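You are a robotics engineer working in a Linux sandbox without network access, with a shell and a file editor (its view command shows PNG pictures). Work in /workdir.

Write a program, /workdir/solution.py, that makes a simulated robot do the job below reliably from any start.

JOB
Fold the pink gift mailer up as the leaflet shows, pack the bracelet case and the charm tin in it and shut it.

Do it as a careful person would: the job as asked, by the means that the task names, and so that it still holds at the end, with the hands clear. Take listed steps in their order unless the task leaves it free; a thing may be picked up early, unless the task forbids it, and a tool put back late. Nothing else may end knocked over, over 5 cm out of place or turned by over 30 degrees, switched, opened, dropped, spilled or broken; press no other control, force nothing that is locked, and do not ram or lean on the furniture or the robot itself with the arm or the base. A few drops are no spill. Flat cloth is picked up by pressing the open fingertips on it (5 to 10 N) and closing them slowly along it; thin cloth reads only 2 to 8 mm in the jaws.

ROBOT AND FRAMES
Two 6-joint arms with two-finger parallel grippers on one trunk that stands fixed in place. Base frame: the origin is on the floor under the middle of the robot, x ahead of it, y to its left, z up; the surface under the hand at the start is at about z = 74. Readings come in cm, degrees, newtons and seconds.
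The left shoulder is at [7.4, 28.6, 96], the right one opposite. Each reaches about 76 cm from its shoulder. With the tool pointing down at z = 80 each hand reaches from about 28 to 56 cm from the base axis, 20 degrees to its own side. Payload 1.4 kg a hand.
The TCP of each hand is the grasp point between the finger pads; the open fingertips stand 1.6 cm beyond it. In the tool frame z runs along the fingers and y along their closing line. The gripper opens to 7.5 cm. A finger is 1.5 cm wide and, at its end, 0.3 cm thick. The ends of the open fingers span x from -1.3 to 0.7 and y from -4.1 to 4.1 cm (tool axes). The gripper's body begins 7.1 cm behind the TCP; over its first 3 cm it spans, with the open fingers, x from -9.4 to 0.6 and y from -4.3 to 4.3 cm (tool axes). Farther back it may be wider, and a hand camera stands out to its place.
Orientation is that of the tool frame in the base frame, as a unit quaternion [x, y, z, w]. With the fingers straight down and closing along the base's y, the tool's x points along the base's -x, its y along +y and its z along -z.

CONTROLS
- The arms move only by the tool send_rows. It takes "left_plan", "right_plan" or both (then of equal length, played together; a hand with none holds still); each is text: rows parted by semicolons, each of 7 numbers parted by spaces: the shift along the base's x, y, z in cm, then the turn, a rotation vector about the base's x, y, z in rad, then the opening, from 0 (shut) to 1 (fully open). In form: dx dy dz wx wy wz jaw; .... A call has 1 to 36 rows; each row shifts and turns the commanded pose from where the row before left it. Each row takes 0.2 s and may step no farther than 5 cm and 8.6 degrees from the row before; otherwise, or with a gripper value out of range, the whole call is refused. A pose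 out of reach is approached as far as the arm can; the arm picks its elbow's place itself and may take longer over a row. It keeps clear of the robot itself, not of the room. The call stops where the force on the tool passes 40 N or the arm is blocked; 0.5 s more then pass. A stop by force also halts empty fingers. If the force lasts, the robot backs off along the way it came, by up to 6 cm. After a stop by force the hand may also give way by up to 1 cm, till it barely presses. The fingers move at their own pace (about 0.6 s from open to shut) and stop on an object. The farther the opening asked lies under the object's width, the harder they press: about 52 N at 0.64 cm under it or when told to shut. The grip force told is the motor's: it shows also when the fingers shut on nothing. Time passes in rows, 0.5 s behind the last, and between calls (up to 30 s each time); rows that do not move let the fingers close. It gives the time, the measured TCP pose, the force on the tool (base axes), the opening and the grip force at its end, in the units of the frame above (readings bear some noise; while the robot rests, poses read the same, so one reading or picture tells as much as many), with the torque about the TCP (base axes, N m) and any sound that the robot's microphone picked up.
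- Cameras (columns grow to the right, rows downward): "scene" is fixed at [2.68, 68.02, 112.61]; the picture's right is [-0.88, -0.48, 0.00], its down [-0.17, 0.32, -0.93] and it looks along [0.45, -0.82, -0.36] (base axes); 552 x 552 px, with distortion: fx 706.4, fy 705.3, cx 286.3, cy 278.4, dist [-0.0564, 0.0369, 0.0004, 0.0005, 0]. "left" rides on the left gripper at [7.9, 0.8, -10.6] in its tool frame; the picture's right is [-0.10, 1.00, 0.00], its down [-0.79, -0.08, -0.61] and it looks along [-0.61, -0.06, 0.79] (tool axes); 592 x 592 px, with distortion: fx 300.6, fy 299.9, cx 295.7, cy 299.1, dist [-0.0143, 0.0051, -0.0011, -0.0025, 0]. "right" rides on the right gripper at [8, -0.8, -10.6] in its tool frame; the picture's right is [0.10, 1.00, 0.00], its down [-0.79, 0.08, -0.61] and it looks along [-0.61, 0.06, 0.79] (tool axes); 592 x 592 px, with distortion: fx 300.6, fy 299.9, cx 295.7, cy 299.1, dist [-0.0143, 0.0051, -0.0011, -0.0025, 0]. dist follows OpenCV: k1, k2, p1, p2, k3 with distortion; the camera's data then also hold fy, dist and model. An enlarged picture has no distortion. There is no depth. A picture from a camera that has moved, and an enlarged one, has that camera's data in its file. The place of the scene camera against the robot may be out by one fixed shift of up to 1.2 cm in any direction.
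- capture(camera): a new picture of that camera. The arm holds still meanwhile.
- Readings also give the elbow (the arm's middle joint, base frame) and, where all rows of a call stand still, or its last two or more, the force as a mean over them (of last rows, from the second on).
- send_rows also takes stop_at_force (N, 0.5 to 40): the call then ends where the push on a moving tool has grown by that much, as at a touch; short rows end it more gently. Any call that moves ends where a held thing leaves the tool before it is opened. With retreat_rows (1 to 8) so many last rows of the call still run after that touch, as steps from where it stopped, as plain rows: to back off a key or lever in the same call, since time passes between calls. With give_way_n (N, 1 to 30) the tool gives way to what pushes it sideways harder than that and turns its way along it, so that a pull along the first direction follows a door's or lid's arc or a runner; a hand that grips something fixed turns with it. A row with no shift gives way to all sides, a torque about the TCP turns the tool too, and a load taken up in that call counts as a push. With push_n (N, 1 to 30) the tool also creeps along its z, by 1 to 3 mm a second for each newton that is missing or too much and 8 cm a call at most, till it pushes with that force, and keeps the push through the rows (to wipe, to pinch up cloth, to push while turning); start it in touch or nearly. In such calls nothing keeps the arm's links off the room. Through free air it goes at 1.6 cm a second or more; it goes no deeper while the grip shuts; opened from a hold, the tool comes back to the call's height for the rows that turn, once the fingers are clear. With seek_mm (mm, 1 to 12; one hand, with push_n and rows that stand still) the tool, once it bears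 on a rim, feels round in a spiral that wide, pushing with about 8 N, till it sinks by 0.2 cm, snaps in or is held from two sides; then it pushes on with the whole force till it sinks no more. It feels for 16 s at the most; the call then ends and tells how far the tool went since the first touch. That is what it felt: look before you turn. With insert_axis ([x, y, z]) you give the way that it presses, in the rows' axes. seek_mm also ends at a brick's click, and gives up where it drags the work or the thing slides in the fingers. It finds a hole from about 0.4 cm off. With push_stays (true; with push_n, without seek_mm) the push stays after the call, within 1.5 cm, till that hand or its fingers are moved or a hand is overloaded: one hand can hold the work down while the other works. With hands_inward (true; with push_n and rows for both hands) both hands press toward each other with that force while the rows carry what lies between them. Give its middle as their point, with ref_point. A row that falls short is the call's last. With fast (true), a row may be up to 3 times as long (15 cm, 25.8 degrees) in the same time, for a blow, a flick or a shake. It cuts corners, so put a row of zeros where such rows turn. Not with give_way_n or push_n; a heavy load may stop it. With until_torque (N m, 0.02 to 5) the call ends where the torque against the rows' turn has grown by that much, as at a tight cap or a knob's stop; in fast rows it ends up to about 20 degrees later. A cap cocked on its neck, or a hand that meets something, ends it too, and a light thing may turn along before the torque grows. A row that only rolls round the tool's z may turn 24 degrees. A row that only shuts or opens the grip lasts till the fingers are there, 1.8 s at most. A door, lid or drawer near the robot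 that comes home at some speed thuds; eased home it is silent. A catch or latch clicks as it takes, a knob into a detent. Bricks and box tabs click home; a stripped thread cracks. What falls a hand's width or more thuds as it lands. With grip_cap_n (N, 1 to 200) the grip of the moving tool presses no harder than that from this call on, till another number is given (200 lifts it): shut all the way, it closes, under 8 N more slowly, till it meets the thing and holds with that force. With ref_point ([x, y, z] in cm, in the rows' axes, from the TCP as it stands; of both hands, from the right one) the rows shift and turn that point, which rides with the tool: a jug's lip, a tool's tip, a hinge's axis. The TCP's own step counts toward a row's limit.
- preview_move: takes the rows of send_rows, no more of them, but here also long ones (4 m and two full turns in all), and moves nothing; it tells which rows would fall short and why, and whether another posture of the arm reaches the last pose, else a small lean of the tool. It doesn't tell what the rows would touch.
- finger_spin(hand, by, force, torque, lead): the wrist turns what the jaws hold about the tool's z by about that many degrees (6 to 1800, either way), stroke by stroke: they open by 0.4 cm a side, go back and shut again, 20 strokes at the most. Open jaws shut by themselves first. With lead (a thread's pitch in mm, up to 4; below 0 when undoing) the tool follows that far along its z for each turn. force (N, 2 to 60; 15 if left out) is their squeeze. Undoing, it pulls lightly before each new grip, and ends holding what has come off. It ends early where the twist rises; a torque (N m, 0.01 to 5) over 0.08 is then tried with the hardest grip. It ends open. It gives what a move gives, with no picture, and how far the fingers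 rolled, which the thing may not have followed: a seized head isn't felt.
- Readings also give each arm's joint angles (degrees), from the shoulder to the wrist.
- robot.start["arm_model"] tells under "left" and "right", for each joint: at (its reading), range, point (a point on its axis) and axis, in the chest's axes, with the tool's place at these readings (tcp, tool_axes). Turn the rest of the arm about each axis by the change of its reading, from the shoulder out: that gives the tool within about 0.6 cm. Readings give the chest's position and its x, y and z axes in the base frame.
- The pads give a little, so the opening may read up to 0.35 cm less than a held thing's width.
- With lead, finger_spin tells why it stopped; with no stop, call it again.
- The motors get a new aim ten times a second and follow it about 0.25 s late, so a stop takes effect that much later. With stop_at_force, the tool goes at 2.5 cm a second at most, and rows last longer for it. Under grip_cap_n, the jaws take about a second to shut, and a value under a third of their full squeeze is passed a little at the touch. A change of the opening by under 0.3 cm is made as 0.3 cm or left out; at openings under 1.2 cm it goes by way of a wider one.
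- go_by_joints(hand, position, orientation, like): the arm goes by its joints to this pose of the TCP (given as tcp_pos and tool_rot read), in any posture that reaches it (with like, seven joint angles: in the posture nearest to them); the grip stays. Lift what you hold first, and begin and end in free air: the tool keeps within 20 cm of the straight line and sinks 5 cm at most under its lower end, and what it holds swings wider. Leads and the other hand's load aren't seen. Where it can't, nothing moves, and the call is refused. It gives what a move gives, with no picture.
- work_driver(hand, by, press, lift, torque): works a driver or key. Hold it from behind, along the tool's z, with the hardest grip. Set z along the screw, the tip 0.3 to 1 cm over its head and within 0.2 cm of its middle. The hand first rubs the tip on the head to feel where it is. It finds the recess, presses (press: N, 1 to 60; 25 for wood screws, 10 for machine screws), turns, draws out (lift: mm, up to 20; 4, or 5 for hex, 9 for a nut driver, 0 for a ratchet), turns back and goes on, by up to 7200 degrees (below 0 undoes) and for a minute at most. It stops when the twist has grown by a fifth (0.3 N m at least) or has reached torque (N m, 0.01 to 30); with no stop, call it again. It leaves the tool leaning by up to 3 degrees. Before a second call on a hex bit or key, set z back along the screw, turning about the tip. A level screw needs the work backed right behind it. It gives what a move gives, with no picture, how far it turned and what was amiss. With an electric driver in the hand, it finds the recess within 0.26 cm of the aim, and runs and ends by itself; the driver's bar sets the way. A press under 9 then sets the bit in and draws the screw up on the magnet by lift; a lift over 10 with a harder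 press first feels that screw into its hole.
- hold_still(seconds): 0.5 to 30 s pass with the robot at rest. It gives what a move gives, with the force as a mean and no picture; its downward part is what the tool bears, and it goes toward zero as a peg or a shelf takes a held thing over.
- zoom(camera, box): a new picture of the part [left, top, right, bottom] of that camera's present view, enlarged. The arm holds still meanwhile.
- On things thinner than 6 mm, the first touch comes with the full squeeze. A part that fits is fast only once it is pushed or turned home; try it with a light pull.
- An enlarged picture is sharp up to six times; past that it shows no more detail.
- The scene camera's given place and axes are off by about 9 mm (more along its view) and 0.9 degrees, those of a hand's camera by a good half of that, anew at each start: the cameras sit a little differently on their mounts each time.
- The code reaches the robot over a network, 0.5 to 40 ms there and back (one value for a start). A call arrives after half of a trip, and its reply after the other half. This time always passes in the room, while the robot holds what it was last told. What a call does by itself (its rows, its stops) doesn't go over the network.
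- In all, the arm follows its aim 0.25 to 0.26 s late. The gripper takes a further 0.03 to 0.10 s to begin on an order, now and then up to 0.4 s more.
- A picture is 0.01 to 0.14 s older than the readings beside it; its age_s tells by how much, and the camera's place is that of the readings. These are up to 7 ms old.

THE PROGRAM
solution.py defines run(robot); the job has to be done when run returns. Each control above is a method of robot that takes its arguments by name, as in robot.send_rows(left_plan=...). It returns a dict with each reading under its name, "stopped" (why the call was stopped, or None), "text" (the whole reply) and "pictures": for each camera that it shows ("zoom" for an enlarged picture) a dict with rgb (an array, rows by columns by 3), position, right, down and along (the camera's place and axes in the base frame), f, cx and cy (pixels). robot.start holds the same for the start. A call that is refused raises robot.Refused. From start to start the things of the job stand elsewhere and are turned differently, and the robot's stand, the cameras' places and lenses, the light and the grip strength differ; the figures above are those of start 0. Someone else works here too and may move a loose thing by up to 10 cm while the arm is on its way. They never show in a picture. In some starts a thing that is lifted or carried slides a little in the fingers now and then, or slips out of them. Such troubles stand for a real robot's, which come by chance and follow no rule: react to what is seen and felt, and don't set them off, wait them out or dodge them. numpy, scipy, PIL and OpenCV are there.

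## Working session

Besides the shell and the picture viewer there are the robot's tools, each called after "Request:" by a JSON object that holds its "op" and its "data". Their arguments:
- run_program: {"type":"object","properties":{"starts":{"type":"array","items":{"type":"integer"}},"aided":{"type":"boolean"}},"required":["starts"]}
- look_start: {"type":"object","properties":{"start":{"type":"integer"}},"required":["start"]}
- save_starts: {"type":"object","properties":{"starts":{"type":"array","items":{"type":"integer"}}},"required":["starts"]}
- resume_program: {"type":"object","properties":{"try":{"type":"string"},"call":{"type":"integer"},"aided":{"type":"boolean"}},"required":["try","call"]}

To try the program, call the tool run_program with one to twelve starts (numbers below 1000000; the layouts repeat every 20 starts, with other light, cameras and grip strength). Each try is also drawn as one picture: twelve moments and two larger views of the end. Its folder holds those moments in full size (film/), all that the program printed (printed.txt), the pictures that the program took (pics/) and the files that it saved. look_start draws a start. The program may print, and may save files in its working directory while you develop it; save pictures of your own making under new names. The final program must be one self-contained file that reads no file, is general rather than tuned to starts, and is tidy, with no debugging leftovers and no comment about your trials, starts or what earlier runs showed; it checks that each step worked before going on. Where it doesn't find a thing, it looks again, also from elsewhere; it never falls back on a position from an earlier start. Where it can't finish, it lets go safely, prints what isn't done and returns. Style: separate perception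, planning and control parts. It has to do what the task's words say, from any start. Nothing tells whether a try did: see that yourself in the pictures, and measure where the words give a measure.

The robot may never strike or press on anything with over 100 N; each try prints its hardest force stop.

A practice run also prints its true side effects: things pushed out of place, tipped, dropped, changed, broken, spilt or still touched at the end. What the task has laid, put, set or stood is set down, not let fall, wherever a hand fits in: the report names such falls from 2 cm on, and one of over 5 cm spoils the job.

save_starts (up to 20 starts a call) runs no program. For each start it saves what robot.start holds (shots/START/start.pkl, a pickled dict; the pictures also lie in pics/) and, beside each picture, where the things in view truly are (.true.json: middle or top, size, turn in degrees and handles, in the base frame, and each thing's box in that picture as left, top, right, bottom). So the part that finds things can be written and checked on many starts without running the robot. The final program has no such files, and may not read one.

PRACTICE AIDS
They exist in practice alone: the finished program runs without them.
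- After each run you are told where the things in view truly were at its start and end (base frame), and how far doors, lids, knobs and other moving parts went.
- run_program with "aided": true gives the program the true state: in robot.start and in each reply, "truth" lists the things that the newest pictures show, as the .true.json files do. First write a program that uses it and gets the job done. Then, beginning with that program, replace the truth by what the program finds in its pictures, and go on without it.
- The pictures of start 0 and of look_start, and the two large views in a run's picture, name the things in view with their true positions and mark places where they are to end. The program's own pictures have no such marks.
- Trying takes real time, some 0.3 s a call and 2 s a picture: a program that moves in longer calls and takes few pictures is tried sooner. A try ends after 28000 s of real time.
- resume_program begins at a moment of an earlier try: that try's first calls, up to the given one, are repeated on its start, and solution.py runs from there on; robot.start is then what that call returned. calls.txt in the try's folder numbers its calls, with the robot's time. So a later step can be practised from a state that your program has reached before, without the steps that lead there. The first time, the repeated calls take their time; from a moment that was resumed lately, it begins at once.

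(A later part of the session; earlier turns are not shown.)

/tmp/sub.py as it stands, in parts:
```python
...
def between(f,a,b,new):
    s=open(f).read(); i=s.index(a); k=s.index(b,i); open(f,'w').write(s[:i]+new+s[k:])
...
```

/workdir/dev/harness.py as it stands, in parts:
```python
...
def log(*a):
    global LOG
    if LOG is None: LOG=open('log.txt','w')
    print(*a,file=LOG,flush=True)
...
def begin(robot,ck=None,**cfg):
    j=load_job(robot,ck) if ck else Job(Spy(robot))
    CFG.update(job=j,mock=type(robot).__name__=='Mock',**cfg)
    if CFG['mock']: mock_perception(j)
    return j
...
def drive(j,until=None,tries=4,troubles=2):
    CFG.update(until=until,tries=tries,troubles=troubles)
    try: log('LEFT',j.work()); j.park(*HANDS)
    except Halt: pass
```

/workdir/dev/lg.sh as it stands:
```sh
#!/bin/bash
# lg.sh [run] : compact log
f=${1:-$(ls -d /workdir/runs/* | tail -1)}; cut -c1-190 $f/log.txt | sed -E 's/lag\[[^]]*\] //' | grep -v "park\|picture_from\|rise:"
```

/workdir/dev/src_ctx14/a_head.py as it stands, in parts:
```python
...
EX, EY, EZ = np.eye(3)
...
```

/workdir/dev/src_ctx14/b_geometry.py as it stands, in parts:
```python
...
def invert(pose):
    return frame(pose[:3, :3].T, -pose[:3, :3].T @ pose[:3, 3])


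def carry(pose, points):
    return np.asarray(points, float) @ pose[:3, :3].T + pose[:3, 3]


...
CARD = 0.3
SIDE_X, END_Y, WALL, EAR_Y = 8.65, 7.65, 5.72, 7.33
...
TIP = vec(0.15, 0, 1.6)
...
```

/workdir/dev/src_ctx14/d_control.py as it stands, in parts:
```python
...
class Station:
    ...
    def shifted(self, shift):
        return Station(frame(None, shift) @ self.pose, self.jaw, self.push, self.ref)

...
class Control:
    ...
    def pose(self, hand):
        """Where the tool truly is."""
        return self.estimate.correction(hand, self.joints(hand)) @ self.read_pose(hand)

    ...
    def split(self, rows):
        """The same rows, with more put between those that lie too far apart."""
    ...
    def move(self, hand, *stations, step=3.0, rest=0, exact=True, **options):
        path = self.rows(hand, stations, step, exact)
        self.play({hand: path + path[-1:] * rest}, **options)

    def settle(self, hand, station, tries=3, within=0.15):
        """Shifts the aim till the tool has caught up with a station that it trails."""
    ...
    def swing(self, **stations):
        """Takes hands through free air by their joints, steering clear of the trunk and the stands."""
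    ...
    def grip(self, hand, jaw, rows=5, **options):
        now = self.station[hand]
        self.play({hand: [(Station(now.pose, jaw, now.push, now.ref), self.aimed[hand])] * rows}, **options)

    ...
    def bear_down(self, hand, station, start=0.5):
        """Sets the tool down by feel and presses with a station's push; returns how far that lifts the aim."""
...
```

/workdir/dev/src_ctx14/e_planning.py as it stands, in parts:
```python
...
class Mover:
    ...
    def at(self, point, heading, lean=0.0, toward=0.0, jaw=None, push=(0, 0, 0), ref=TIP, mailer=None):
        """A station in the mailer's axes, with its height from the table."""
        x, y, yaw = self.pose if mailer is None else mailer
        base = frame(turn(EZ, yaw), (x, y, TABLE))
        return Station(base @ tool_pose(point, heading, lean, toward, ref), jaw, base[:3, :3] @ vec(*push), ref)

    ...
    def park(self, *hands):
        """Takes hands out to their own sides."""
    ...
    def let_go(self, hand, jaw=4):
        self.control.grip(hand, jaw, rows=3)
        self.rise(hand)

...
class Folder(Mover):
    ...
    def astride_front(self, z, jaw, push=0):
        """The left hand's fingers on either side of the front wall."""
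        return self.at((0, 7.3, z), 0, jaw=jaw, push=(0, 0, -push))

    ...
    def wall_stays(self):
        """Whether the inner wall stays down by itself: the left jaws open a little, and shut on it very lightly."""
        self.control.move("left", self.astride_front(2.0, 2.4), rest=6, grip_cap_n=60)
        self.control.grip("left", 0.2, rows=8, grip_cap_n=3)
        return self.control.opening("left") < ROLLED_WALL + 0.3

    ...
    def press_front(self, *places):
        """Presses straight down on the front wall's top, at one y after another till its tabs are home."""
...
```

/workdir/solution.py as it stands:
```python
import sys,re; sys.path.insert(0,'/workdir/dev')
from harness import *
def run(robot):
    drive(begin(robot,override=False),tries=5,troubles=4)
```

```bash
cd /workdir; dev/lg.sh runs/077_start151 | awk '/STEP #531/,/STEP #677/' | cut -c1-170; tail -3 runs/077_start151/log.txt | cut -c1-300; sed -n 150,220p dev/harness.py
```

```text
STEP #531 roll the front wall and lock its tabs  t=904 [31.9  5.4 -0.5]
  #533 come_over:120  l[3.7 1.7 9.2] F[-5. 3. -0.] | 
  #534 slide_mailer:139  l[3.6 1.6 2.1] F[-0. 1. 3.] | 
  #535 slide_mailer:140  l[4.1 1. 1.8] F[-4. 3. 2.] | 
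  #536 slide_mailer:141  l[3.7 1.4 1.4] F[2. -1. -1.] | 
  #537 slide_mailer:141  l[3.7 1.4 1.2] F[0. -1. 4.] | 
  #538 slide_mailer:141  l[3.8 1.4 1. ] F[-1. -0. 3.] | 
  #539 slide_mailer:141  l[3.8 1.4 0.7] F[-1. -1. 3.] | 
  #540 slide_mailer:141  l[3.7 1.5 0.4] F[-1. -1. 3.] | 
  #541 slide_mailer:141  l[3.7 1.5 0.3] F[-4. 2. 9.] | 
  #542 slide_mailer:141  l[3.7 1.5 0.2] F[-5. 3. 18.] | 
  #543 slide_mailer:141  l[3.7 1.5 0.2] F[3. -2. 10.] | 
  #544 come_over:120  r[-6.7 -26. 9. ] F[5. 1. -0.] | 
  #545 slide_mailer:139  r[-7.1 -26.1 1.8] F[-1. 0. 2.] | 
  #546 slide_mailer:140  r[-5.9 -25.5 1.8] F[-3. -1. 2.] | 
  #547 slide_mailer:141  r[-6.7 -25.9 1.2] F[-1. 0. 3.] | 
  #548 slide_mailer:141  r[-6.6 -25.9 0.9] F[0. -1. 4.] | 
  #549 slide_mailer:141  r[-6.6 -25.9 0.7] F[-2. -2. 14.] | 
  #550 slide_mailer:141  r[-6.6 -26. 0.7] F[-0. 2. 15.] | 
  #551 slide_mailer:141  r[-6.6 -26. 0.8] F[2. 3. 5.] | 
  #552 slide_mailer:141  r[-6.6 -26. 0.7] F[-2. 0. 19.] | 
  #553 slide_mailer:141  r[-6.6 -26. 0.7] F[-1. 1. 8.] | 
  #554 slide_mailer:141  r[-6.6 -26. 0.7] F[-1. 1. 14.] | 
  #555 slide_mailer:144  l[4.8 2.6 0.2] F[-6. -3. 11.] r[-6. -25.2 0.7] lag[-0.9 -1.1 -0.2] F[-4. -6. 16.] box 32.8 6.5 74.1 y1 t0 | 
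  #556 slide_mailer:144  l[6.6 5. 0.3] F[-7. -2. 12.] r[-2.7 -21.4 1. ] lag[1.2 1. -0. ] F[-2. -2. 1.] box 34.2 8.3 74.1 y1 t0 | nFE=86
  #557 slide_mailer:144  l[7.7 6.5 0.2] F[-6. -4. 13.] r[-1.4 -19.8 0.7] lag[1.3 1.2 0. ] F[-3. -3. 3.] box 35.0 9.4 74.1 y1 t0 | 
  #558 slide_mailer:144  l[8.5 7.6 0.2] F[-6. -6. 13.] r[-1. -19.2 0.6] lag[0.6 0.3 0.1] F[-6. -7. 19.] box 35.5 10.0 74.1 y1 t0 | 
  #559 slide_mailer:144  l[9.8 9.2 0.3] F[-6. -4. 12.] r[-0.1 -18.1 0.6] lag[0.2 -0. -0.1] F[-5. -6. 13.] box 36.3 11.0 74.1 y1 t0 | 
  #560 slide_mailer:147  l[9.9 9.2 1.1] F[0. -2. -3.] r[-0.1 -18. 1.1] lag[0.3 0.1 -0.2] F[2. 2. -3.] | 
  #561 slide_mailer:147  l[9.9 9.3 4.1] F[0. -0. -4.] r[-0.2 -17.9 3.9] lag[0.2 0.1 -0.4] F[1. 0. -3.] | 
LOOK #568 left ok pose[36.1 11.   1.3] err[-0.3 -0.1  0.3] fFE=83(+1.5) fBE=94(+0.3) nFE=86(-0.4) nBE=90(+2.3)
  #569 come_over:120  l[-0. 22.1 9.2] F[0. -1. 2.] | 
  #570 come_over:120  r[-9.4 -2.2 9. ] F[-4. -6. 0.] w4.00 g0 | 
  #571 roll_front:413  r[-9.3 -2.1 1.5] F[0. 0. 3.] w4.00 g0 | 
  #572 roll_front:414  r[-8.6 -2. 1.2] F[-3. -3. 2.] w0.22 g51 box 36.7 11.1 74.2 y1 t0 | nS=89
  #573 roll_front:415  r[-8.8 -2.3 0.8] F[-1. -2. 22.] w0.22 g51 | 
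  #574 roll_front:417  l[-0.6 21.7 2.2] F[-2. -1. 2.] | 
  #575 roll_front:418  l[-0.4 18.7 1.3] F[3. 5. -2.] | R=2 I=19
  #576 roll_front:419  l[-0.5 9.3 9.3] F[4. 4. -2.] w2.96 g0 | F=68 R=8 I=28 fS=83 fFE=85 nFE=88
  #577 roll_front:421  l[-0.4 6.6 9.2] F[3. 2. -2.] w3.26 g0 | F=86 R=7 I=26 fFE=89 nFE=89
  #578 roll_front:421  l[-0.4 5.1 8.9] F[-1. 3. 5.] w5.00 g1 | F=90 R=11 I=33 fFE=91
  #579 roll_front:421  l[-0.4 4.3 7.7] F[-7. -0. 6.] w5.70 g2 | R=15 I=51
  #580 roll_front:426  l[-0.4 4.8 6.2] F[4. 1. 1.] w5.14 g2 | F=83 I=86 fFE=88
  #581 roll_front:426  l[-0.4 4.5 5.4] F[0. -0. 3.] w4.88 g1 | F=87 I=96 fFE=94
  #582 roll_front:426  l[-0.3 4.9 4.1] F[0. 0. 6.] w4.88 g2 | F=89 R=14 I=117 fS=85 fFE=90
  #583 roll_front:426  l[-0.3 4.7 3.4] F[-1. -0. 5.] w4.03 g2 | I=123
  STOP 584 stopped in row 3 (left hand): the held thing left the tool; the commanded pose is now the  [0.4, 0.1, -0.2] [-1.0, -2.7, 5.5]
  #585 roll_front:426  l[-0.3 5.2 2.9] F[-1. -2. 6.] w2.81 g2 box 36.7 11.3 74.1 y1 t0 | F=90 R=21 I=127 fS=86
  #586 roll_front:426  l[-0.3 5.8 2.7] F[-6. -3. 6.] w2.41 g3 box 36.7 11.5 74.2 y1 t0 | R=28 I=126
  #587 roll_front:427  l[-0.3 7.2 2.5] F[-5. 1. 4.] w2.07 g7 box 36.7 11.5 74.1 y2 t0 | R=34
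  #588 roll_front:428  l[-0.4 7.6 2.1] F[-1. 1. 9.] w1.04 g18 | R=52 I=124 fS=87
  #589 roll_front:437  r[-8.6 -1.7 1.3] F[2. 4. -2.] w0.22 g50 | R=58 I=122
  #590 roll_front:438  r[-8.6 -1.7 1.2] F[-0. 0. -0.] w3.00 g0 | R=59
  #591 roll_front:439  r[-8.4 -1.6 8.7] F[0. 0. -2.] w3.00 g0 | I=121
  #593 work_wall_down:454  r[-5.7 1.6 10.5] F[1. 1. -2.] | 
  #594 work_wall_down:456  r[-5.9 7.8 8.1] F[-3. -5. 4.] | 
  #595 work_wall_down:457  r[-5.8 7.9 6.7] F[1. -1. 4.] | 
  #596 work_wall_down:459  r[-5.7 7.7 5.9] F[-4. -2. 16.] | 
  #597 work_wall_down:460  l[-0.3 7.5 2. ] F[3. -1. 1.] w1.29 g2 | R=60 I=115 nS=88
  #598 work_wall_down:461  l[-0.3 7.6 2. ] F[-5. 2. 1.] w0.89 g18 | R=62 I=118
  #599 work_wall_down:462  l[-0.3 7.7 1.7] F[0. 0. 24.] w0.89 g19 | R=62
  #600 work_wall_down:459  r[-5.9 7.5 5.3] F[-5. 0. 22.] | R=68 I=112 fS=88
  #601 work_wall_down:460  l[0.1 7.5 1.7] F[0. 0. -3.] w1.29 g0 | R=69 I=108
  #602 work_wall_down:461  l[0.1 7.6 1.8] F[2. -0. -0.] w0.93 g7 | I=111
  #603 work_wall_down:462  l[0.1 7.6 1.1] F[-0. 0. 11.] w0.93 g8 | R=72 I=108
  #604 work_wall_down:459  r[-6. 7.3 4.8] F[3. 10. 20.] | R=74 I=107
  #605 work_wall_down:460  l[0.1 7.6 1.8] F[-0. 0. -3.] w1.29 g0 | I=105
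  #606 work_wall_down:461  l[0. 7.5 1.8] F[3. -1. -0.] w0.93 g6 | 
  #607 work_wall_down:462  l[0.1 7.6 1.1] F[-1. 0. 11.] w0.93 g7 | R=75
  #608 work_wall_down:459  r[-6. 7.2 4.7] F[1. 8. 21.] | 
  #609 work_wall_down:460  l[-0. 7.5 1.7] F[0. 0. -3.] w1.29 g0 | I=104
  #610 work_wall_down:461  l[-0. 7.5 1.8] F[-1. 1. -1.] w0.93 g6 | 
  #611 work_wall_down:462  l[0. 7.5 1. ] F[1. -0. 9.] w0.93 g7 | R=76
  #612 work_wall_down:465  l[0. 7.5 1. ] F[-4. 1. 7.] w0.85 g37 | 
  #613 work_wall_down:466  r[-5.6 8. 8.8] F[-1. 0. -4.] | 
  #614 wall_stays:443  l[0.1 7.5 1.8] F[2. -0. -3.] w2.37 g0 | R=73 I=106
  #615 wall_stays:444  l[-0.1 7.5 1.9] F[4. -1. -1.] w0.89 g18 | I=108
  #616 work_wall_down:472  r[-5.6 -0. 10.5] F[4. 4. -3.] | 
  #619 work_wall_down:474  l[-0. 7.4 1.9] F[-1. 0. -1.] w2.52 g0 box 36.7 12.0 74.2 y2 t0 | F=89 R=60 I=100
  #620 let_go:140  l[0. 7.4 2. ] F[-2. 1. -1.] w4.00 g0 | R=56 I=94
  #623 come_over:120  l[-0. 7.4 9.2] F[-4. 2. 2.] | F=52
  #624 press_front:486  l[-0.3 7.7 7.8] F[-0. 0. 2.] | 
  #625 press_front:487  l[-0.2 7.6 7.4] F[0. 1. 2.] | 
  #626 press_front:487  l[-0.1 7.5 7. ] F[-0. 1. 3.] | 
  #627 press_front:487  l[-0.1 7.6 6.8] F[0. 0. 2.] | 
  #628 press_front:487  l[-0.2 7.6 6.5] F[-0. 0. 2.] | 
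  #629 press_front:487  l[-0.2 7.7 6.3] F[-0. 0. 6.] | F=51 fFE=83 nFE=84
  #630 press_front:487  l[-0.2 7.9 6.3] F[1. -1. 8.] | nFE=83
  #631 press_front:487  l[-0.2 8.3 6.2] F[-1. -0. 11.] box 37.3 10.6 74.8 y1 t5 | B=-2
  #632 press_front:487  l[-0.3 8.1 6. ] F[-2. 1. 22.] box 37.3 10.6 74.7 y1 t4 | F=50
  #633 press_front:487  l[-0.4 8.1 5.9] F[0. 1. 26.] | I=72
  #635 press_front:490  l[-0.1 7.4 7.2] F[-0. 1. -3.] box 37.3 10.5 74.1 y1 t0 | F=51 R=43 I=72 B=0 fFE=85 nFE=88
  #636 press_front:486  l[-0.1 7.9 7.4] F[5. -4. -2.] | 
  #637 press_front:487  l[-0.2 8. 7.3] F[1. -1. 2.] | 
  #638 press_front:487  l[-0.2 8. 7.1] F[-1. -0. 3.] | 
  #639 press_front:487  l[-0.3 8. 6.8] F[0. -1. 3.] | 
  #640 press_front:487  l[-0.2 8. 6.4] F[-1. -0. 2.] | 
  #641 press_front:487  l[-0.2 8.1 6.2] F[-1. 0. 4.] | fFE=84 nFE=87
  #642 press_front:487  l[-0.2 8.3 6.1] F[-1. -0. 6.] | F=49 fFE=83 nFE=84
  #643 press_front:487  l[-0.2 8.5 6.1] F[-0. -0. 8.] box 37.3 10.5 74.4 y1 t2 | F=47 B=-1 nFE=83
  #644 press_front:487  l[-0.3 9. 5.9] F[-0. 1. 10.] box 37.3 10.6 75.0 y1 t6 | 
  #645 press_front:487  l[-0.4 8.9 5.7] F[-2. 3. 18.] box 37.3 10.6 75.2 y1 t8 | 
  #646 press_front:487  l[-0.4 9.1 5.6] F[1. 5. 23.] box 37.2 10.6 75.6 y1 t11 | nS=86
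  #647 press_front:487  l[-0.5 9.4 5.5] F[2. 6. 22.] box 37.2 10.7 75.9 y1 t14 | R=44
  #648 press_front:487  l[-0.8 6.2 3.5] F[0. 2. 5.] box 37.3 5.0 74.2 y3 t0 | F=19 R=48 I=82 Fl=1 fFE=82 nS=84
  #649 press_front:487  l[-0.8 6.3 3.1] F[-0. 1. 4.] | F=15 R=50 I=86 fS=84
  #650 press_front:487  l[-0.8 6.2 2.6] F[-1. 1. 4.] box 37.4 4.6 74.2 y3 t0 | F=9 I=88 nS=83
  #652 press_front:490  l[0. 7.9 7.3] F[-1. 0. -3.] box 37.5 4.4 74.2 y3 t0 | F=22 R=44 I=73 B=-0
  #653 press_front:486  l[0.1 7.2 7.6] F[-4. 4. 0.] | 
  #654 press_front:487  l[-0.1 7.3 7.3] F[-3. 3. 1.] | 
  #655 press_front:487  l[-0.1 7.3 7.1] F[1. 1. 2.] | 
  #656 press_front:487  l[-0.1 7.3 6.8] F[-0. 0. 3.] | 
  #657 press_front:487  l[-0.1 7.2 6.5] F[1. 0. 2.] | 
  #658 press_front:487  l[-0.1 7.3 6.3] F[1. 1. 2.] | 
  #659 press_front:487  l[-0.1 7.2 5.9] F[1. 1. 2.] | 
  #660 press_front:487  l[-0.1 7.3 5.6] F[-0. 1. 4.] | 
  #661 press_front:487  l[-0.1 7.3 5.3] F[0. 0. 2.] | 
  #662 press_front:487  l[-0. 7.2 5. ] F[0. 0. 3.] | 
  #663 press_front:487  l[-0.2 7.3 4.7] F[-1. 1. 1.] | 
  #664 press_front:487  l[-0.1 7.3 4.4] F[0. 1. 2.] | 
TROUBLE #664 the left hand finds nothing to press on guarded:160 > fold_front:124 > press_front:487 > bear_down:275 > feel_down:271
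  #665 back_off:151  l[-0.1 7.2 4.4] F[-0. 1. 2.] | 
  #666 back_off:152  l[0.3 6.3 7.9] F[1. 0. -3.] | 
LOOK #672 SHOWS False F=22 R=44 I=73 fS=84 fFE=82 nS=83 nFE=82
LOOK #672 left ok pose[37.4  4.1  3. ] err[-0.1 -0.3  0. ] F=22(-0.4) R=44(+17.7) I=73(-21.3) fBE=94(+0.5) nBE=89(+1.8)
LOOK #677 right ok pose[37.3  4.4  1.8] err[-0.2 -0.  -1.2] R=44(+19.5) I=73(-19.1) fBE=94(+0.6) nBE=89(-0.4)
STEP #677 roll the front wall and lock its tabs  t=1118 [37.3  4.4  1.8]
  #914 roll_front:432  l[-0.2 8. 0.9] lag[-0.2 0.7 -0. ] F[0. 2. 4.] w4.59 g2 | F=58 R=19 I=70
  #915 roll_front:434  l[0. 8.4 0.9] lag[0. 1.1 -0. ] F[-1. 3. 5.] w4.18 g50 | F=56
TROUBLE #915 the inner wall does not come up to the front wall guarded:160 > fold_front:122 > roll_front:436
Estimate.shows=_dev_shows
def _dev_note(j,pictures,things):
    r=j.control.robot
    if CFG['mock']:
        for th in things:
            if th not in j.sightings and th.name in r.T: j.sightings[th]=(vec(*r.T[th.name]['centre'][:2]),r.T[th.name]['yaw'])
        return things
    seen=_note(j,pictures,things); views=j.estimate.views(pictures)
    for p in pictures: p.__dict__.pop('contrast',None)
    pickle.dump(dict(views=views,names=[t.name for t in things],T=dict(r.T),where=where()),open('thing_%03d.pkl'%r.n,'wb'))
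    for th in things:
        s='THING #%d %s %s'%(r.n,th.name,j.sightings[th][0].round(1) if th in seen else 'NOT SEEN')
        if th in seen and th.name in r.T: t=r.T[th.name]; s+=' err%s %.0f tilt%s'%((j.sightings[th][0]-t['centre'][:2]).round(1),wrap(j.sightings[th][1]-t['yaw'],180),t['tilt'])
        log(s)
    return seen
Mover.note_things=_dev_note
def save_job(j,name):
    c=j.control; r=c.robot; c.robot=None; S=j.sightings; j.sightings={t.name:v for t,v in S.items()}; rd=c.reading; c.reading={k:v for k,v in rd.items() if k not in('pictures','truth')}
    try: pickle.dump(dict(obj=j,n=r.n,T=r.T),open('ck_%03d.pkl'%r.n,'wb'))
    finally: c.robot=r; j.sightings=S; c.reading=rd
def load_job(robot,path):
    d=pickle.load(open(path,'rb')); r=Spy(robot); r.n=d['n']; r.T={**d['T'],**r.T}; j=d['obj']; j.control.robot=r
    j.sightings={t:j.sightings[t.name] for t in THINGS if t.name in j.sightings}
    for k,v in dict(overloads=0,adrift=set()).items(): j.control.__dict__.setdefault(k,v)
    j.control.__dict__.setdefault('clicked',j.__dict__.get('locked',False))
    for k,v in dict(passed=set(),seated=j.control.clicked,unsure={},hoped={},pressed=False,fixed=set(TRAY) if j.__dict__.get('locked') else set(),lost=False,surveys=1,tries=Counter(),calibrated=True).items(): j.__dict__.setdefault(k,v)
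    if j.__dict__.get('closed'): j.fixed|=set(COVER)
    return j
def begin(robot,ck=None,**cfg):
    j=load_job(robot,ck) if ck else Job(Spy(robot))
    CFG.update(job=j,mock=type(robot).__name__=='Mock',**cfg)
    if CFG['mock']: mock_perception(j)
    return j
def mock_perception(j):
    r=j.control.robot
    def fit_pose(e,pictures,wanted=None):
        if j.room is None: cen,yaw=r.box(); e.place((*cen[:2],yaw),1,1)
        return True
    Estimate.fit_pose=fit_pose
    class R(Room):
        def see_table(s,views): pass
        def __init__(s,views,card,things):
            import __main__; i=__main__.START; s.y=np.arange(-68,68,0.25); E=EDGES[i]; s.edge=E; s.stands=np.where(s.y>-2,E+34.8,np.where(s.y>-36,E+36.5,86))
    globals()['Room']=R; globals()['save_job']=lambda *a:None
    Packer.holds=lambda s,t:True
    _press=Folder.__dict__.get('_press',Folder.press_front); Folder._press=_press
    def press(s,*a): _press(s,*a); s.control.clicked=True
    Folder.press_front=press
EDGES=[22,30.75,17,16,25,19,23,20,22,20,17,15.5,28.5,14.75,21,24,20,21,24,30.75]
class Halt(BaseException): pass
_next=Job.next_step; _back=Mover.back_off
def _dev_next(j):
    step=_next(j)
    if step is None: log('DONE #%d t=%.0f'%(j.control.robot.n,j.control.robot.t)); return None
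    save_job(j,''); log('STEP #%d %s  t=%.0f'%(j.control.robot.n,step[0],j.control.robot.t),j.pose.round(1))
    if CFG.get('until') and CFG['until'] in step[0]: raise Halt
    if j.tries[step[0]]>=CFG['tries']: log('GIVE UP',step[0]); raise Halt
    return step
def _dev_back(j):
    t=sys.exc_info()[1]; log('TROUBLE #%d'%j.control.robot.n,str(t)[:110],' > '.join('%s:%d'%(f.name,f.lineno) for f in traceback.extract_tb(t.__traceback__) if '/src/' in f.filename))
    CFG['troubles']-=1
    if CFG['troubles']<0: raise Halt
    _back(j)
Job.next_step=_dev_next; Mover.back_off=_dev_back
def drive(j,until=None,tries=4,troubles=2):
    CFG.update(until=until,tries=tries,troubles=troubles)
    try: log('LEFT',j.work()); j.park(*HANDS)
    except Halt: pass
```

```bash
cd /workdir; for d in runs/07[57]_*; do echo "== $d: $(awk '/STEP.*roll the front/{f=1} /STEP.*(wing|ear)/{f=0} f' $d/log.txt | grep -E "work_wall_down|wall_stays|press_front|press_tabs|click|let_go|STEP" | sed -E 's/.*TEXT.*click.*/CLICK/; s/^STEP.*/STEP/; s/^ *#[0-9]+ ([a-z_]+):[0-9]+.* R=([0-9]+).*/\1:\2/; /^ *#/d' | sed 's/work_wall_down:/w/; s/wall_stays:/s/; s/press_front:/p/; s/press_tabs:/p/; s/let_go:/g/' | tr '\n' ' ')"; done
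```

```text
== runs/075_start121: STEP w62 w66 w69 CLICK w80 p83 p85 p87 p89 
== runs/075_start122: STEP w65 w69 w70 w73 w76 w78 w79 w76 CLICK p81 p83 p85 p88 
== runs/075_start123: STEP w62 w63 w64 w66 w77 w80 CLICK p85 p89 
== runs/075_start124: STEP w62 w64 w68 w70 w72 w74 w75 w76 w74 CLICK p82 p84 p87 p89 
== runs/075_start127: STEP w60 w62 w64 w65 w66 w75 w79 CLICK p83 p85 p88 p90 
== runs/075_start128: STEP w60 w61 w63 w68 w69 w71 w73 w74 CLICK p81 p84 p85 p87 p89 
== runs/075_start132: STEP STEP w60 w64 w65 w69 w73 w59 g40 p42 p40 p39 STEP STEP w58 w60 w61 w63 w78 w79 CLICK w78 p82 
== runs/075_start133: STEP w73 w74 w76 w77 w79 CLICK p82 p85 p89 
== runs/077_start140: STEP w61 w66 w67 w68 w70 w72 CLICK w80 p84 p86 p89 
== runs/077_start141: STEP w60 w63 w65 w75 CLICK w80 w82 p84 p86 p89 
== runs/077_start142: STEP w62 w64 w66 w71 w73 w74 w75 w76 w77 s75 s73 w72 CLICK p81 p83 p86 p89 
== runs/077_start145: STEP w59 w61 w70 CLICK w81 w79 p84 p85 p89 
== runs/077_start146: STEP w60 w65 w67 w74 CLICK w81 w82 w83 w81 p86 p89 
== runs/077_start149: STEP w61 w62 w73 w77 w78 s75 w74 CLICK p81 p83 p87 
== runs/077_start150: STEP w59 w60 w70 CLICK w82 w80 p86 p90 
== runs/077_start151: STEP w60 w62 w62 w68 w69 w72 w74 w75 w76 s73 w60 g56 p43 p44 p48 p50 p44 TROUBLE #664 the left hand finds nothing to press on guarded:160 > fold_front:124 > p487 > bear_down:275 > feel_down:271 STEP STEP w61 w63 w61 w63 w62 w63 w62 w64 w65 s61 s44 g42 TROUBLE #807 the left hand finds nothing to press on guarded:160 > fold_front:124 > p487 > bear_down:275 > feel_down:271 STEP STEP 
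```

```bash
cd /workdir; cat src/f_packing.py; dev/lg.sh runs/077_start149 | grep -B32 -m1 "TROUBLE" | cut -c1-160
```

```text
CARRY_HEIGHT = 8.8


class Packer(Folder):
    """Sliding things and the mailer about on the table, and packing."""

    def in_mailer(self, points, mailer=None):
        """Places on the table in the mailer's axes."""
        x, y, yaw = self.pose if mailer is None else mailer
        return (np.asarray(points) - (x, y)) @ turn(EZ, yaw)[:2, :2]

    def shoulder_bearing(self, hand, place):
        dx, dy = self.control.arms[hand].points[0][:2] - place
        return np.degrees(np.arctan2(dy, dx))

    def obstacles(self, besides=None):
        """Points on all that a hand has to keep clear of while it handles one thing."""
        card = surface_points(self.estimate.frames(), 0.5)
        others = [np.c_[thing.corners(*seen), np.full(len(thing.outline), TABLE + thing.height)]
                  for thing, seen in self.sightings.items() if thing is not besides]
        return np.vstack([card[card[:, 2] > TABLE + 0.8], *others])

    def first_possible(self, hand, choices, obstacles, least=0.0):
        """The first of (choice, stations) whose stations are all within reach and clear, else the one that lacks least."""
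        best = None
        for choice, stations in choices:
            if not any(touches(station, obstacles) for station in stations):
                lack = max(self.control.crowding(hand, station) for station in stations)
                if lack == 0:
                    return choice
                if lack < least:
                    best, least = choice, lack
        return best

    def base_height(self, place):
        """The height of what a thing lies on."""
        card = surface_points(self.estimate.frames(), 0.5)
        return CARD * (np.linalg.norm(card - (*place, TABLE), axis=1).min() < 1.0)

    def find_thing(self, thing):
        """Looks at a thing from close by; where it has gone, looks about for it."""
        hand = thing.hand
        self.park(OTHER[hand])
        self.rise(hand)
        for _ in range(3):
            if thing in self.sightings:
                place = self.sightings[thing][0]
                bearing = self.shoulder_bearing(hand, place)
                for swerve in (0, -OWN[hand] * 50):
                    views = [on_table((*place, 1), bearing + 180 + swerve, lean, bearing, JAW, ref=SIGHT) for lean in range(0, 60, 8)]
                    view = self.first_possible(hand, [(view, [view]) for view in views], self.obstacles(thing))
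                    pictures = [self.picture_from(hand, view)] if view else []
                    self.room.see_table(self.estimate.views(pictures))
                    if view and self.note_things(pictures, [thing]):
                        if np.linalg.norm(self.sightings[thing][0] - place) < 4:
                            return self.sightings[thing]
                        break
                else:
                    del self.sightings[thing]
            else:
                self.note_things(self.pictures_of_table(), [thing])
        raise Trouble(f"the {thing.name} is not to be seen")

    def slide_thing(self, thing, goal):
        """Draws a thing over the table with a fingertip on its top."""
        hand, (place, _) = thing.hand, self.sightings[thing]
        bearing, top = self.shoulder_bearing(hand, place), thing.height + self.base_height(place)
        ahead = 0.3 * thing.width / 2 * unit(goal - place)

        def press(spot, height, grip, push=(0, 0, 0)):
            return on_table((*spot + ahead, top + height), *grip, 0, push)

        grips = [(bearing + 180, lean, bearing) for lean in (0, 10, 20, 30)]
        grips += [(bearing + OWN[hand] * 90, lean, bearing) for lean in (0, 20, 38, 46, 54)]
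        grips += [(-OWN[hand] * heading, lean, 0) for lean in (0, 12, 24, 36) for heading in (90, 45)]
        grip = self.first_possible(hand, [(grip, [press(spot, height, grip) for spot in (place, goal) for height in (-1, 5)])
                                          for grip in grips], self.obstacles(thing), 2.0)
        if grip is None:
            raise Trouble(f"the {thing.name} is out of reach")
        self.come_over(hand, press(place, 5, grip), max(self.travel_height(), TABLE + 7))
        self.control.move(hand, press(place, 1.5, grip), grip_cap_n=200)
        self.control.settle(hand, press(place, 1.5, grip), tries=1, within=0.4)
        lift = self.control.bear_down(hand, press(place, 0, grip, (0, 0, -12)), 0.9)
        shares = np.linspace(0, 1, 2 + int(np.linalg.norm(goal - place) / 2))[1:]
        drag = (*4 * unit(goal - place), -12)
        self.control.press_along(hand, [press(place + share * (goal - place), 0, grip, drag) for share in shares], lift, chunk=2)
        self.control.move(hand, press(goal, 0.8, grip), press(goal, 5, grip), step=1)
        self.sightings[thing] = (goal, self.sightings[thing][1])

    def in_the_way(self, thing, place, goal):
        """Whether a thing would meet the mailer on its way to a pose, or the hands that work at its ends there."""
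        card = surface_points(panel_frames(np.eye(4), self.estimate.angles), 1.0)[:, :2]
        swept = min(np.linalg.norm(card - self.in_mailer(place, self.pose + share * (goal - self.pose)), axis=1).min()
                    - (2.5 if share > 0.5 else 5 * share) for share in np.linspace(0.1, 1, 10))
        u, v = self.in_mailer(place, goal)
        return swept < thing.radius or (abs(u) < 5 + thing.radius and -37 - thing.radius < v < 24 + thing.radius)

    def clear_way(self, goal):
        for thing in THINGS:
            for _ in range(3):
                if thing not in self.sightings or self.packed(thing) or not self.in_the_way(thing, self.sightings[thing][0], goal):
                    break
                place = spot = self.find_thing(thing)[0]
                outward = vec(0, np.sign(place[1] - goal[1] + 6))
                while self.in_the_way(thing, spot, goal):
                    spot = spot + outward
                if spot is not place:
                    self.slide_thing(thing, spot + 2 * outward)
                    self.find_thing(thing)

    def slide_mailer(self, goal):
        """Draws the mailer over the table with a fingertip near a corner of its floor and one near a corner of its lid."""
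        start, control, force = self.pose, self.control, 12
        corners = {"left": ((6.8, 5.8), (-6.8, 5.8), (5, 3.5), (-5, 3.5), (4, 1), (-4, 1), (0, 0)),
                   "right": ((-6.5, -25.8), (6.5, -25.8), (-4, -24), (4, -24), (0, -19))}

        def press(hand, share, height, grip, push=0):
            (spot, heading, lean), s = grip, OWN[hand]
            point, here, there = (self.at((*spot, 0), 0, mailer=start + part * (goal - start)).point[:2] for part in (share, 0, 1))
            way = unit(there - here) * min(4 * share, np.linalg.norm(there - here), 1)
            creep = 0.12 * (point - here) + 0.5 * way
            return on_table((*point + creep, CARD + height), -s * heading, lean, s * (180 - heading), 0, push * vec(*0.45 * way, -1))

        grips, lifts, walls = {}, {}, self.obstacles()
        slip = min(1.5 / (np.linalg.norm(goal[:2] - start[:2]) + 0.1), 0.5)
        for hand in HANDS:
            choices = [(spot, heading, lean) for spot in corners[hand] for lean in (16, 8, 24) for heading in (70, 90, 50, 110)]
            grips[hand] = self.first_possible(hand, (
                (grip, [press(hand, share, height, grip, push) for share in (0, 1) for height, push in ((0, force), (7, 0))])
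                for grip in choices if not any(touches(press(hand, share, 0, grip), walls, margin=1.0) for share in (0, slip))),
                walls[:0], 1.5)
            if grips[hand] is None:
                raise Trouble("the mailer is out of reach")
        self.park("right")
        for hand, grip in grips.items():
            self.come_over(hand, press(hand, 0, 4, grip), max(self.travel_height(), TABLE + 5))
            control.move(hand, press(hand, 0, 1.6, grip))
            control.settle(hand, press(hand, 0, 1.6, grip), tries=1)
            lifts[hand] = control.bear_down(hand, press(hand, 0, 0, grip, force), 1.0)
        count = 3 + int(max(np.abs(goal - start) / (2, 2, 5)))
        for share in np.linspace(0, 1, count)[1:]:
            control.move_both(step=0.6, **{hand: [press(hand, share, lifts[hand], grip, force)] for hand, grip in grips.items()})
            for hand in HANDS:
                lifts[hand] += np.clip((control.force(hand)[2] - force) / 35, -0.3, 0.4)
        control.move_both(step=1, **{hand: [press(hand, 1, height, grip) for height in (1, 4)] for hand, grip in grips.items()})
        self.estimate.place(goal, 1.5, 5)

    def holds(self, thing):
        return abs(self.control.opening(thing.hand) - thing.width + 0.15) < 0.6

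    def packed(self, thing):
        """Whether a thing lies within the tray, clear of where the wings and the flap go."""
        if thing not in self.sightings:
            return False
        u, v = self.in_mailer(thing.corners(*self.sightings[thing])).T
        return np.abs(u).max() < 7.3 and np.abs(v + 0.2).max() < 5.8

    def room_for(self, thing):
        """The best place for a thing in the tray (mailer axes)."""
        if thing is CASE or not self.packed(CASE):
            return vec(2.8, -0.2) if thing is CASE else vec(-3.7, -0.2)
        case = self.in_mailer(CASE.corners(*self.sightings[CASE])).astype(np.float32)
        spots = [(u, v) for u in np.arange(-4.2, 4.3, 0.6) for v in np.arange(-2.6, 2.3, 0.6)]
        return vec(*max(spots, key=lambda s: min(-cv2.pointPolygonTest(case, s, True), 3.8) - 0.05 * np.hypot(*s)))

    def plan_carry(self, thing):
        """Heading of the pick, lean, and heading of the put; None if the thing cannot be taken where it lies."""
        hand, (place, yaw), spot = thing.hand, self.sightings[thing], self.room_for(thing)
        facing = self.shoulder_bearing(hand, place) + 180
        if thing is CASE:
            picks, puts, leans = (facing + wrap(yaw - facing, 180), facing + wrap(yaw - facing, 180) + 180), (90,), (22, 28, 14, 5)
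        else:
            picks, puts, leans = facing + vec(0, -30, 30, -60, 60, -90), (0, -90, -45, 45), (12, 22, 0)
        low = 0.6 + self.base_height(place)
        return self.first_possible(hand, (
            ((pick, lean, put), [on_table((*place, z), pick, lean, pick + 180, JAW) for z in (low, 3.5, 6.5, 9)]
             + [self.at((*spot, z), put, lean, put + 180, thing.width + 0.8) for z in (0.9, 9)])
            for lean in leans for pick in picks for put in puts), self.obstacles(thing))

    def take(self, thing, heading, lean):
        """Grips a thing low by its sides; says whether that worked."""
        hand, control, (place, yaw) = thing.hand, self.control, self.sightings[thing]
        self.come_over(hand, on_table((*place, 9), heading, lean, heading + 180, JAW), max(self.travel_height(), TABLE + 9))
        control.move(hand, on_table((*place, 5.5), heading, lean, heading + 180, JAW), grip_cap_n=200)
        if self.note_things([control.picture(hand)], [thing]):
            if np.linalg.norm(self.sightings[thing][0] - place) > 1.5:
                return False
            heading += wrap(self.sightings[thing][1] - yaw, 180) * (thing is CASE)
            place = self.sightings[thing][0]
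        low = on_table((*place, 0.4 + 0.01 * lean + self.base_height(place)), heading, lean, heading + 180, JAW)
        control.move(hand, low.shifted(2.5 * EZ))
        control.settle(hand, low.shifted(2.5 * EZ), tries=1, within=0.3)
        control.move(hand, control.station[hand].shifted(-2.5 * EZ), step=1)
        if carry(control.pose(hand), TIP)[2] < low.point[2] + 0.9:
            control.settle(hand, low)
            control.grip(hand, 0)
        if not self.holds(thing):
            self.let_go(hand, JAW)
        return self.holds(thing)

    def carry_in(self, thing, heading, lean):
        """Sets the thing in the hand down in the tray; goes no farther with it once it has slipped out."""
        hand, control, spot = thing.hand, self.control, self.room_for(thing)

        def over(z):
            return self.at((*spot, z), heading, lean, heading + 180, 0)

        control.move(hand, control.station[hand].shifted((TABLE + CARRY_HEIGHT - control.station[hand].point[2]) * EZ), step=2)
        if self.holds(thing):
            control.swing(**{hand: over(CARRY_HEIGHT)})
        if self.holds(thing):
            control.settle(hand, over(CARRY_HEIGHT))
            control.move(hand, control.station[hand].shifted((2.5 - CARRY_HEIGHT) * EZ), step=2)
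        if self.holds(thing):
            control.move(hand, over(0.75 + 0.01 * lean), step=0.6)
            control.settle(hand, over(0.75 + 0.01 * lean))
            self.sightings[thing] = (over(0).point[:2], self.pose[2] + heading)
        control.grip(hand, thing.width + 0.8, rows=4)
        self.rise(hand)

    def pack(self, thing):
        """Carries a thing into the tray, or first draws it to where it can be taken."""
        hand, control = thing.hand, self.control
        place, _ = self.find_thing(thing)
        if self.packed(thing):
            return
        plan = self.plan_carry(thing)
        if plan is None:
            handy = vec(max(36, self.room.edge + 8), OWN[hand] * np.clip(abs(place[1]), 38, 44))
            self.slide_thing(thing, place + np.clip(handy - place, -16, 16))
            return
        pick, lean, put = plan
        if not self.take(thing, pick, lean):
            return
        taken_at = control.station[hand]
        with self.checked(hand, 0):
            try:
                self.carry_in(thing, put, lean)
            except Trouble:
                if self.holds(thing):
                    self.come_over(hand, taken_at, TABLE + CARRY_HEIGHT)
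                    control.move(hand, taken_at, step=1.5)
                raise
        self.find_thing(thing)
STEP #0 find the blank  t=0 [40.  0.  0.]
THING #23 bracelet case [ 36.  -51.1] err[0.3 0.5] -1 tilt0
THING #23 charm tin [46.1 23.3] err[-0.3  0.5] -4 tilt0
STEP #23 lay out the blank  t=38 [38.2 -2.6 18.2]
THING #48 charm tin [46.4 23. ] err[0.  0.2] -4 tilt0
  #49 come_over:120  l[15.7 22.8 7.3] F[-1. 0. 2.] | 
  #50 slide_thing:83  l[15.8 22.8 3.6] F[-0. -0. 3.] | 
  #51 slide_thing:84  l[16. 22.6 3.1] F[-6. 3. 2.] | 
  #52 slide_thing:85  l[16. 22.7 2.9] F[0. -1. 2.] | 
  #53 slide_thing:85  l[16. 22.7 2.6] F[0. -0. 3.] | 
  #54 slide_thing:85  l[16. 22.6 2.3] F[-0. -0. 3.] | 
  #55 slide_thing:85  l[15.9 22.7 2. ] F[0. 0. 2.] | 
  #56 slide_thing:85  l[15.9 22.7 1.7] F[-0. -0. 2.] | 
  #57 slide_thing:85  l[15.9 22.7 1.4] F[-2. 1. 3.] | 
  #58 slide_thing:85  l[16. 22.7 1.1] F[0. 1. 3.] | 
  #59 slide_thing:85  l[15.9 22.6 0.8] F[-0. 1. 2.] | 
  #60 slide_thing:85  l[15.9 22.7 0.5] F[-2. 1. 3.] | 
  #61 slide_thing:85  l[15.9 22.7 0.3] F[-2. 1. 6.] | 
TROUBLE #61 the left hand finds nothing to press on work:238 > set_out:75 > bring_side:41 > bring_mailer:36 > clear_way:110 > slide_thing:85 > bear_down:275 > f
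```

```bash
cd /workdir; for d in runs/07[57]_*; do echo "== ${d#runs/} $(grep -m1 'STEP.*roll the front' $d/log.txt | cut -d' ' -f2)"; awk '/STEP.*roll the front/{f++} f==1' $d/log.txt | awk '/press_front|press_tabs|let_go/{exit} /work_wall_down|click/' | sed -E 's/lag\[[^]]*\] //' | grep -E " r\[|click|R=" | sed -E 's/.*TEXT.*click.*/CLICK/; s/^ *#[0-9]+ [a-z_:0-9]+ +l\[.* R=([0-9]+).*/(\1)/; s/^ *#[0-9]+ [a-z_:0-9]+ +r\[[-0-9.]+ ([-0-9.]+) ([-0-9.]+) ?\] F\[[-0-9.]+ ([-0-9]+)\. ([-0-9]+)\.\].*\|( .*R=([0-9]+))?.*/y\1,z\2,F\3\/\4,R\6/' | tail -n +3 | tr '\n' ' ' | cut -c1-260; echo; done
```

```text
== 075_start121 #487
y7.9,z6.6,F-0/3,R y7.6,z5.6,F-7/20,R62 (66) (69) CLICK (80) y7.2,z4.8,F-5/22,R y0.,z11.,F4/-2,R 

== 075_start122 #472
y7.9,z6.6,F-2/4,R y7.9,z5.8,F-3/18,R (65) (69) (70) y7.6,z5.3,F1/19,R73 (76) (78) y7.3,z4.9,F5/20,R y7.3,z4.9,F3/20,R y0.1,z10.9,F1/-3,R79 (76) 

== 075_start123 #471
y7.8,z6.7,F-0/3,R y7.6,z6.,F-3/19,R (62) (63) y7.3,z5.4,F-3/23,R64 (66) (77) (80) CLICK y7.1,z4.9,F4/24,R y0.1,z11.1,F4/-3,R 

== 075_start124 #401
y7.8,z6.6,F-2/3,R y7.6,z5.8,F1/14,R (62) y7.4,z5.3,F3/21,R64 (68) (70) y7.2,z4.8,F5/20,R72 (74) y7.2,z4.7,F5/20,R (75) y0.,z10.8,F3/-3,R76 (74) 

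== 075_start127 #464
y7.9,z6.5,F0/3,R y7.7,z5.8,F-2/18,R (62) y7.5,z5.5,F3/20,R (64) (65) (66) y7.2,z5.1,F9/19,R75 (79) CLICK y7.1,z4.9,F7/20,R y-0.,z11.1,F3/-2,R 

== 075_start128 #385
y7.8,z6.7,F-2/4,R y7.6,z5.9,F-1/18,R60 (61) (63) y7.4,z5.5,F-0/22,R (68) (69) y7.3,z5.,F5/22,R (71) y7.2,z5.,F4/22,R (73) (74) y-0.,z10.9,F2/-3,R 

== 075_start132 #323

== 075_start133 #502
y7.8,z6.5,F-1/4,R y7.5,z5.8,F-1/18,R (73) (74) y7.3,z5.2,F-1/22,R76 (77) (79) y7.,z4.7,F4/21,R y7.,z4.7,F4/21,R y-0.1,z10.9,F3/-2,R 

== 077_start140 #445
y7.6,z6.6,F-1/3,R y7.3,z5.8,F-5/17,R61 (66) (67) y7.1,z5.2,F-5/22,R68 (70) y6.8,z4.7,F3/22,R (72) CLICK (80) y7.9,z9.,F-0/-4,R y-0.2,z11.,F3/-2,R 

== 077_start141 #386
y7.8,z6.6,F-0/3,R y7.3,z5.7,F-0/14,R (63) (65) (75) CLICK y7.,z5.,F-5/22,R80 (82) y7.9,z9.,F-0/-4,R y0.1,z10.8,F3/-2,R 

== 077_start142 #451
y7.8,z6.5,F0/4,R y7.6,z5.8,F-1/18,R (62) (64) (66) y7.4,z5.2,F3/21,R71 (73) y7.2,z4.8,F11/19,R74 (75) y7.1,z4.7,F8/19,R76 (77) y7.9,z8.8,F0/-4,R y0.,z10.9,F3/-2,R (72) 

== 077_start145 #469
y7.8,z6.5,F-5/8,R y7.6,z5.9,F-10/22,R61 (70) CLICK (81) y8.1,z8.9,F-1/-4,R y0.1,z10.9,F2/-2,R (79) 

== 077_start146 #446
y7.7,z6.5,F-1/4,R y7.4,z5.9,F-3/18,R60 (65) (67) (74) CLICK y7.1,z5.2,F-4/22,R81 (82) (83) y8.,z9.1,F1/-4,R y0.2,z11.,F2/-2,R (81) 

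== 077_start149 #530
y7.8,z6.6,F1/2,R y7.5,z5.7,F1/14,R (61) y7.2,z5.3,F3/17,R62 (73) (77) y7.,z4.6,F1/22,R y7.,z4.6,F1/21,R y8.1,z8.8,F-0/-5,R78 y0.,z10.9,F2/-3,R (74) 

== 077_start150 #489
y7.8,z6.5,F-2/5,R y7.6,z5.9,F-7/21,R60 (70) CLICK (82) y8.,z9.,F-1/-4,R y0.1,z11.1,F3/-3,R (80) 

== 077_start151 #531
y7.9,z6.7,F-1/4,R y7.7,z5.9,F-2/16,R (60) (62) (62) y7.5,z5.3,F0/22,R68 (69) (72) y7.3,z4.8,F10/20,R74 (75) y7.2,z4.7,F8/21,R (76) y8.,z8.8,F0/-4,R y-0.,z10.5,F4/-3,R (60) 
```

```bash
cd /workdir; cat dev/sub.py; cat > /tmp/e.py <<'EOF'
import sys; sys.path.insert(0,'/workdir/dev')
from sub import *
between(E,'    def wall_stays(self):','    def press_front(self, *places):','''    def press_middle(self):
        """While the right hand holds the rolled wall, the left lets go of it, presses on its top and takes it again."""
        control = self.control
        y = carry(invert(self.estimate.floor) @ control.pose("left"), TIP)[1] - 0.1

        def in_line(z, jaw, push=0):
            return self.at((0, y, z), 0, jaw=jaw, push=(0, 0, -push))

        control.move("left", in_line(2, 2.5), rest=3, grip_cap_n=200)
        control.move("left", in_line(7.8, 2.5), in_line(7.8, 0.3), step=2, rest=5)
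        control.settle("left", in_line(7.4, 0.3), tries=1)
        control.bear_down("left", in_line(WALL + CARD, 0.3, 26), 0.9)
        control.move("left", in_line(7.8, 0.3), in_line(7.8, 5), step=1, rest=3)
        control.move("left", self.astride_front(1.8, 5), step=2, grip_cap_n=20)
        control.grip("left", 0.2, rows=6)

    def work_wall_down(self):
        """The right hand bears on top of the rolled wall while the left works the inner wall to and fro over its slots."""
        control = self.control

        def on_top(z, push=0, y=7.9):
            return self.at((-5.5, y, z), -45, 45, -105, 0, (0, -0.2 * push, -push))

        control.swing(right=on_top(11).shifted(-6 * EY))
        for y, pushes in ((7.9, (14, 21, 26)), (8.2, (21, 26, 29)), (7.7, (21, 26, 30)), (8.4, (21, 27, 31))):
            control.move("right", on_top(8, y=y))
            control.move("right", on_top(6.5, y=y), step=0.5)
            for push in pushes:
                control.move("right", on_top(6.2, push, y), step=0.5, rest=1)
                control.move("left", self.astride_front(2.0, 1.3), rest=4, grip_cap_n=60)
                control.move("left", self.astride_front(2.0, 0.2), rest=6, grip_cap_n=10)
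                control.move("left", self.astride_front(1.6, 0.2, 15), rest=2)
                if control.clicked:
                    break
            else:
                self.press_middle()
            control.grip("left", 0.2, rows=2, grip_cap_n=40)
            control.move("right", on_top(6.5, y=y), on_top(9, y=y), step=1)
            if control.clicked:
                break
        control.move("right", on_top(11).shifted(-8 * EY))
        self.park("right")
        control.move("left", self.astride_front(2.0, 2.5), rest=3, grip_cap_n=60)
        self.let_go("left", 4)

''')
EOF
python /tmp/e.py; grep -n "def press_front" src/*.py
cat > dev/sol_res.py <<'EOF'
import sys,re,glob; sys.path.insert(0,'/workdir/dev')
from harness import *
def run(robot):
    cfg=eval(open('/workdir/dev/res.txt').read())
    n=int(re.search(r'start(\d+)',os.getcwd()).group(1))
    drive(begin(robot,cfg['ck'][n],override=False),until=cfg['until'],tries=cfg.get('tries',5),troubles=cfg.get('troubles',2))
EOF
cp dev/sol_res.py solution.py
python - <<'EOF'
import glob,re
ck={}
for d in sorted(glob.glob('/workdir/runs/07[57]_*')):
    n=int(d.split('start')[1]); m=re.findall(r'STEP #(\d+) roll the front',open(d+'/log.txt').read())
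    ck[n]=d+'/ck_%03d.pkl'%int(m[0 if n!=132 else 1])
print(ck)
open('/workdir/dev/res.txt','w').write(repr(dict(ck=ck,until='wing',tries=2,troubles=0)))
EOF
```

```text
def sub(f,a,b,n=1):
    s=open(f).read(); assert s.count(a)>=1,(f,a); assert n==0 or s.count(a)==n,(f,a,s.count(a)); open(f,'w').write(s.replace(a,b))
def between(f,a,b,new):
    s=open(f).read(); i=s.index(a); k=s.index(b,i); open(f,'w').write(s[:i]+new+s[k:])
A,G,P,C,E,K,J=['/workdir/src/'+n for n in ('a_head.py','b_geometry.py','c_perception.py','d_control.py','e_planning.py','f_packing.py','g_job.py')]
src/e_planning.py:486:    def press_front(self, *places):
{121: '/workdir/runs/075_start121/ck_487.pkl', 122: '/workdir/runs/075_start122/ck_472.pkl', 123: '/workdir/runs/075_start123/ck_471.pkl', 124: '/workdir/runs/075_start124/ck_401.pkl', 127: '/workdir/runs/075_start127/ck_464.pkl', 128: '/workdir/runs/075_start128/ck_385.pkl', 132: '/workdir/runs/075_start132/ck_368.pkl', 133: '/workdir/runs/075_start133/ck_502.pkl', 140: '/workdir/runs/077_start140/ck_445.pkl', 141: '/workdir/runs/077_start141/ck_386.pkl', 142: '/workdir/runs/077_start142/ck_451.pkl', 145: '/workdir/runs/077_start145/ck_469.pkl', 146: '/workdir/runs/077_start146/ck_446.pkl', 149: '/workdir/runs/077_start149/ck_530.pkl', 150: '/workdir/runs/077_start150/ck_489.pkl', 151: '/workdir/runs/077_start151/ck_531.pkl'}
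```

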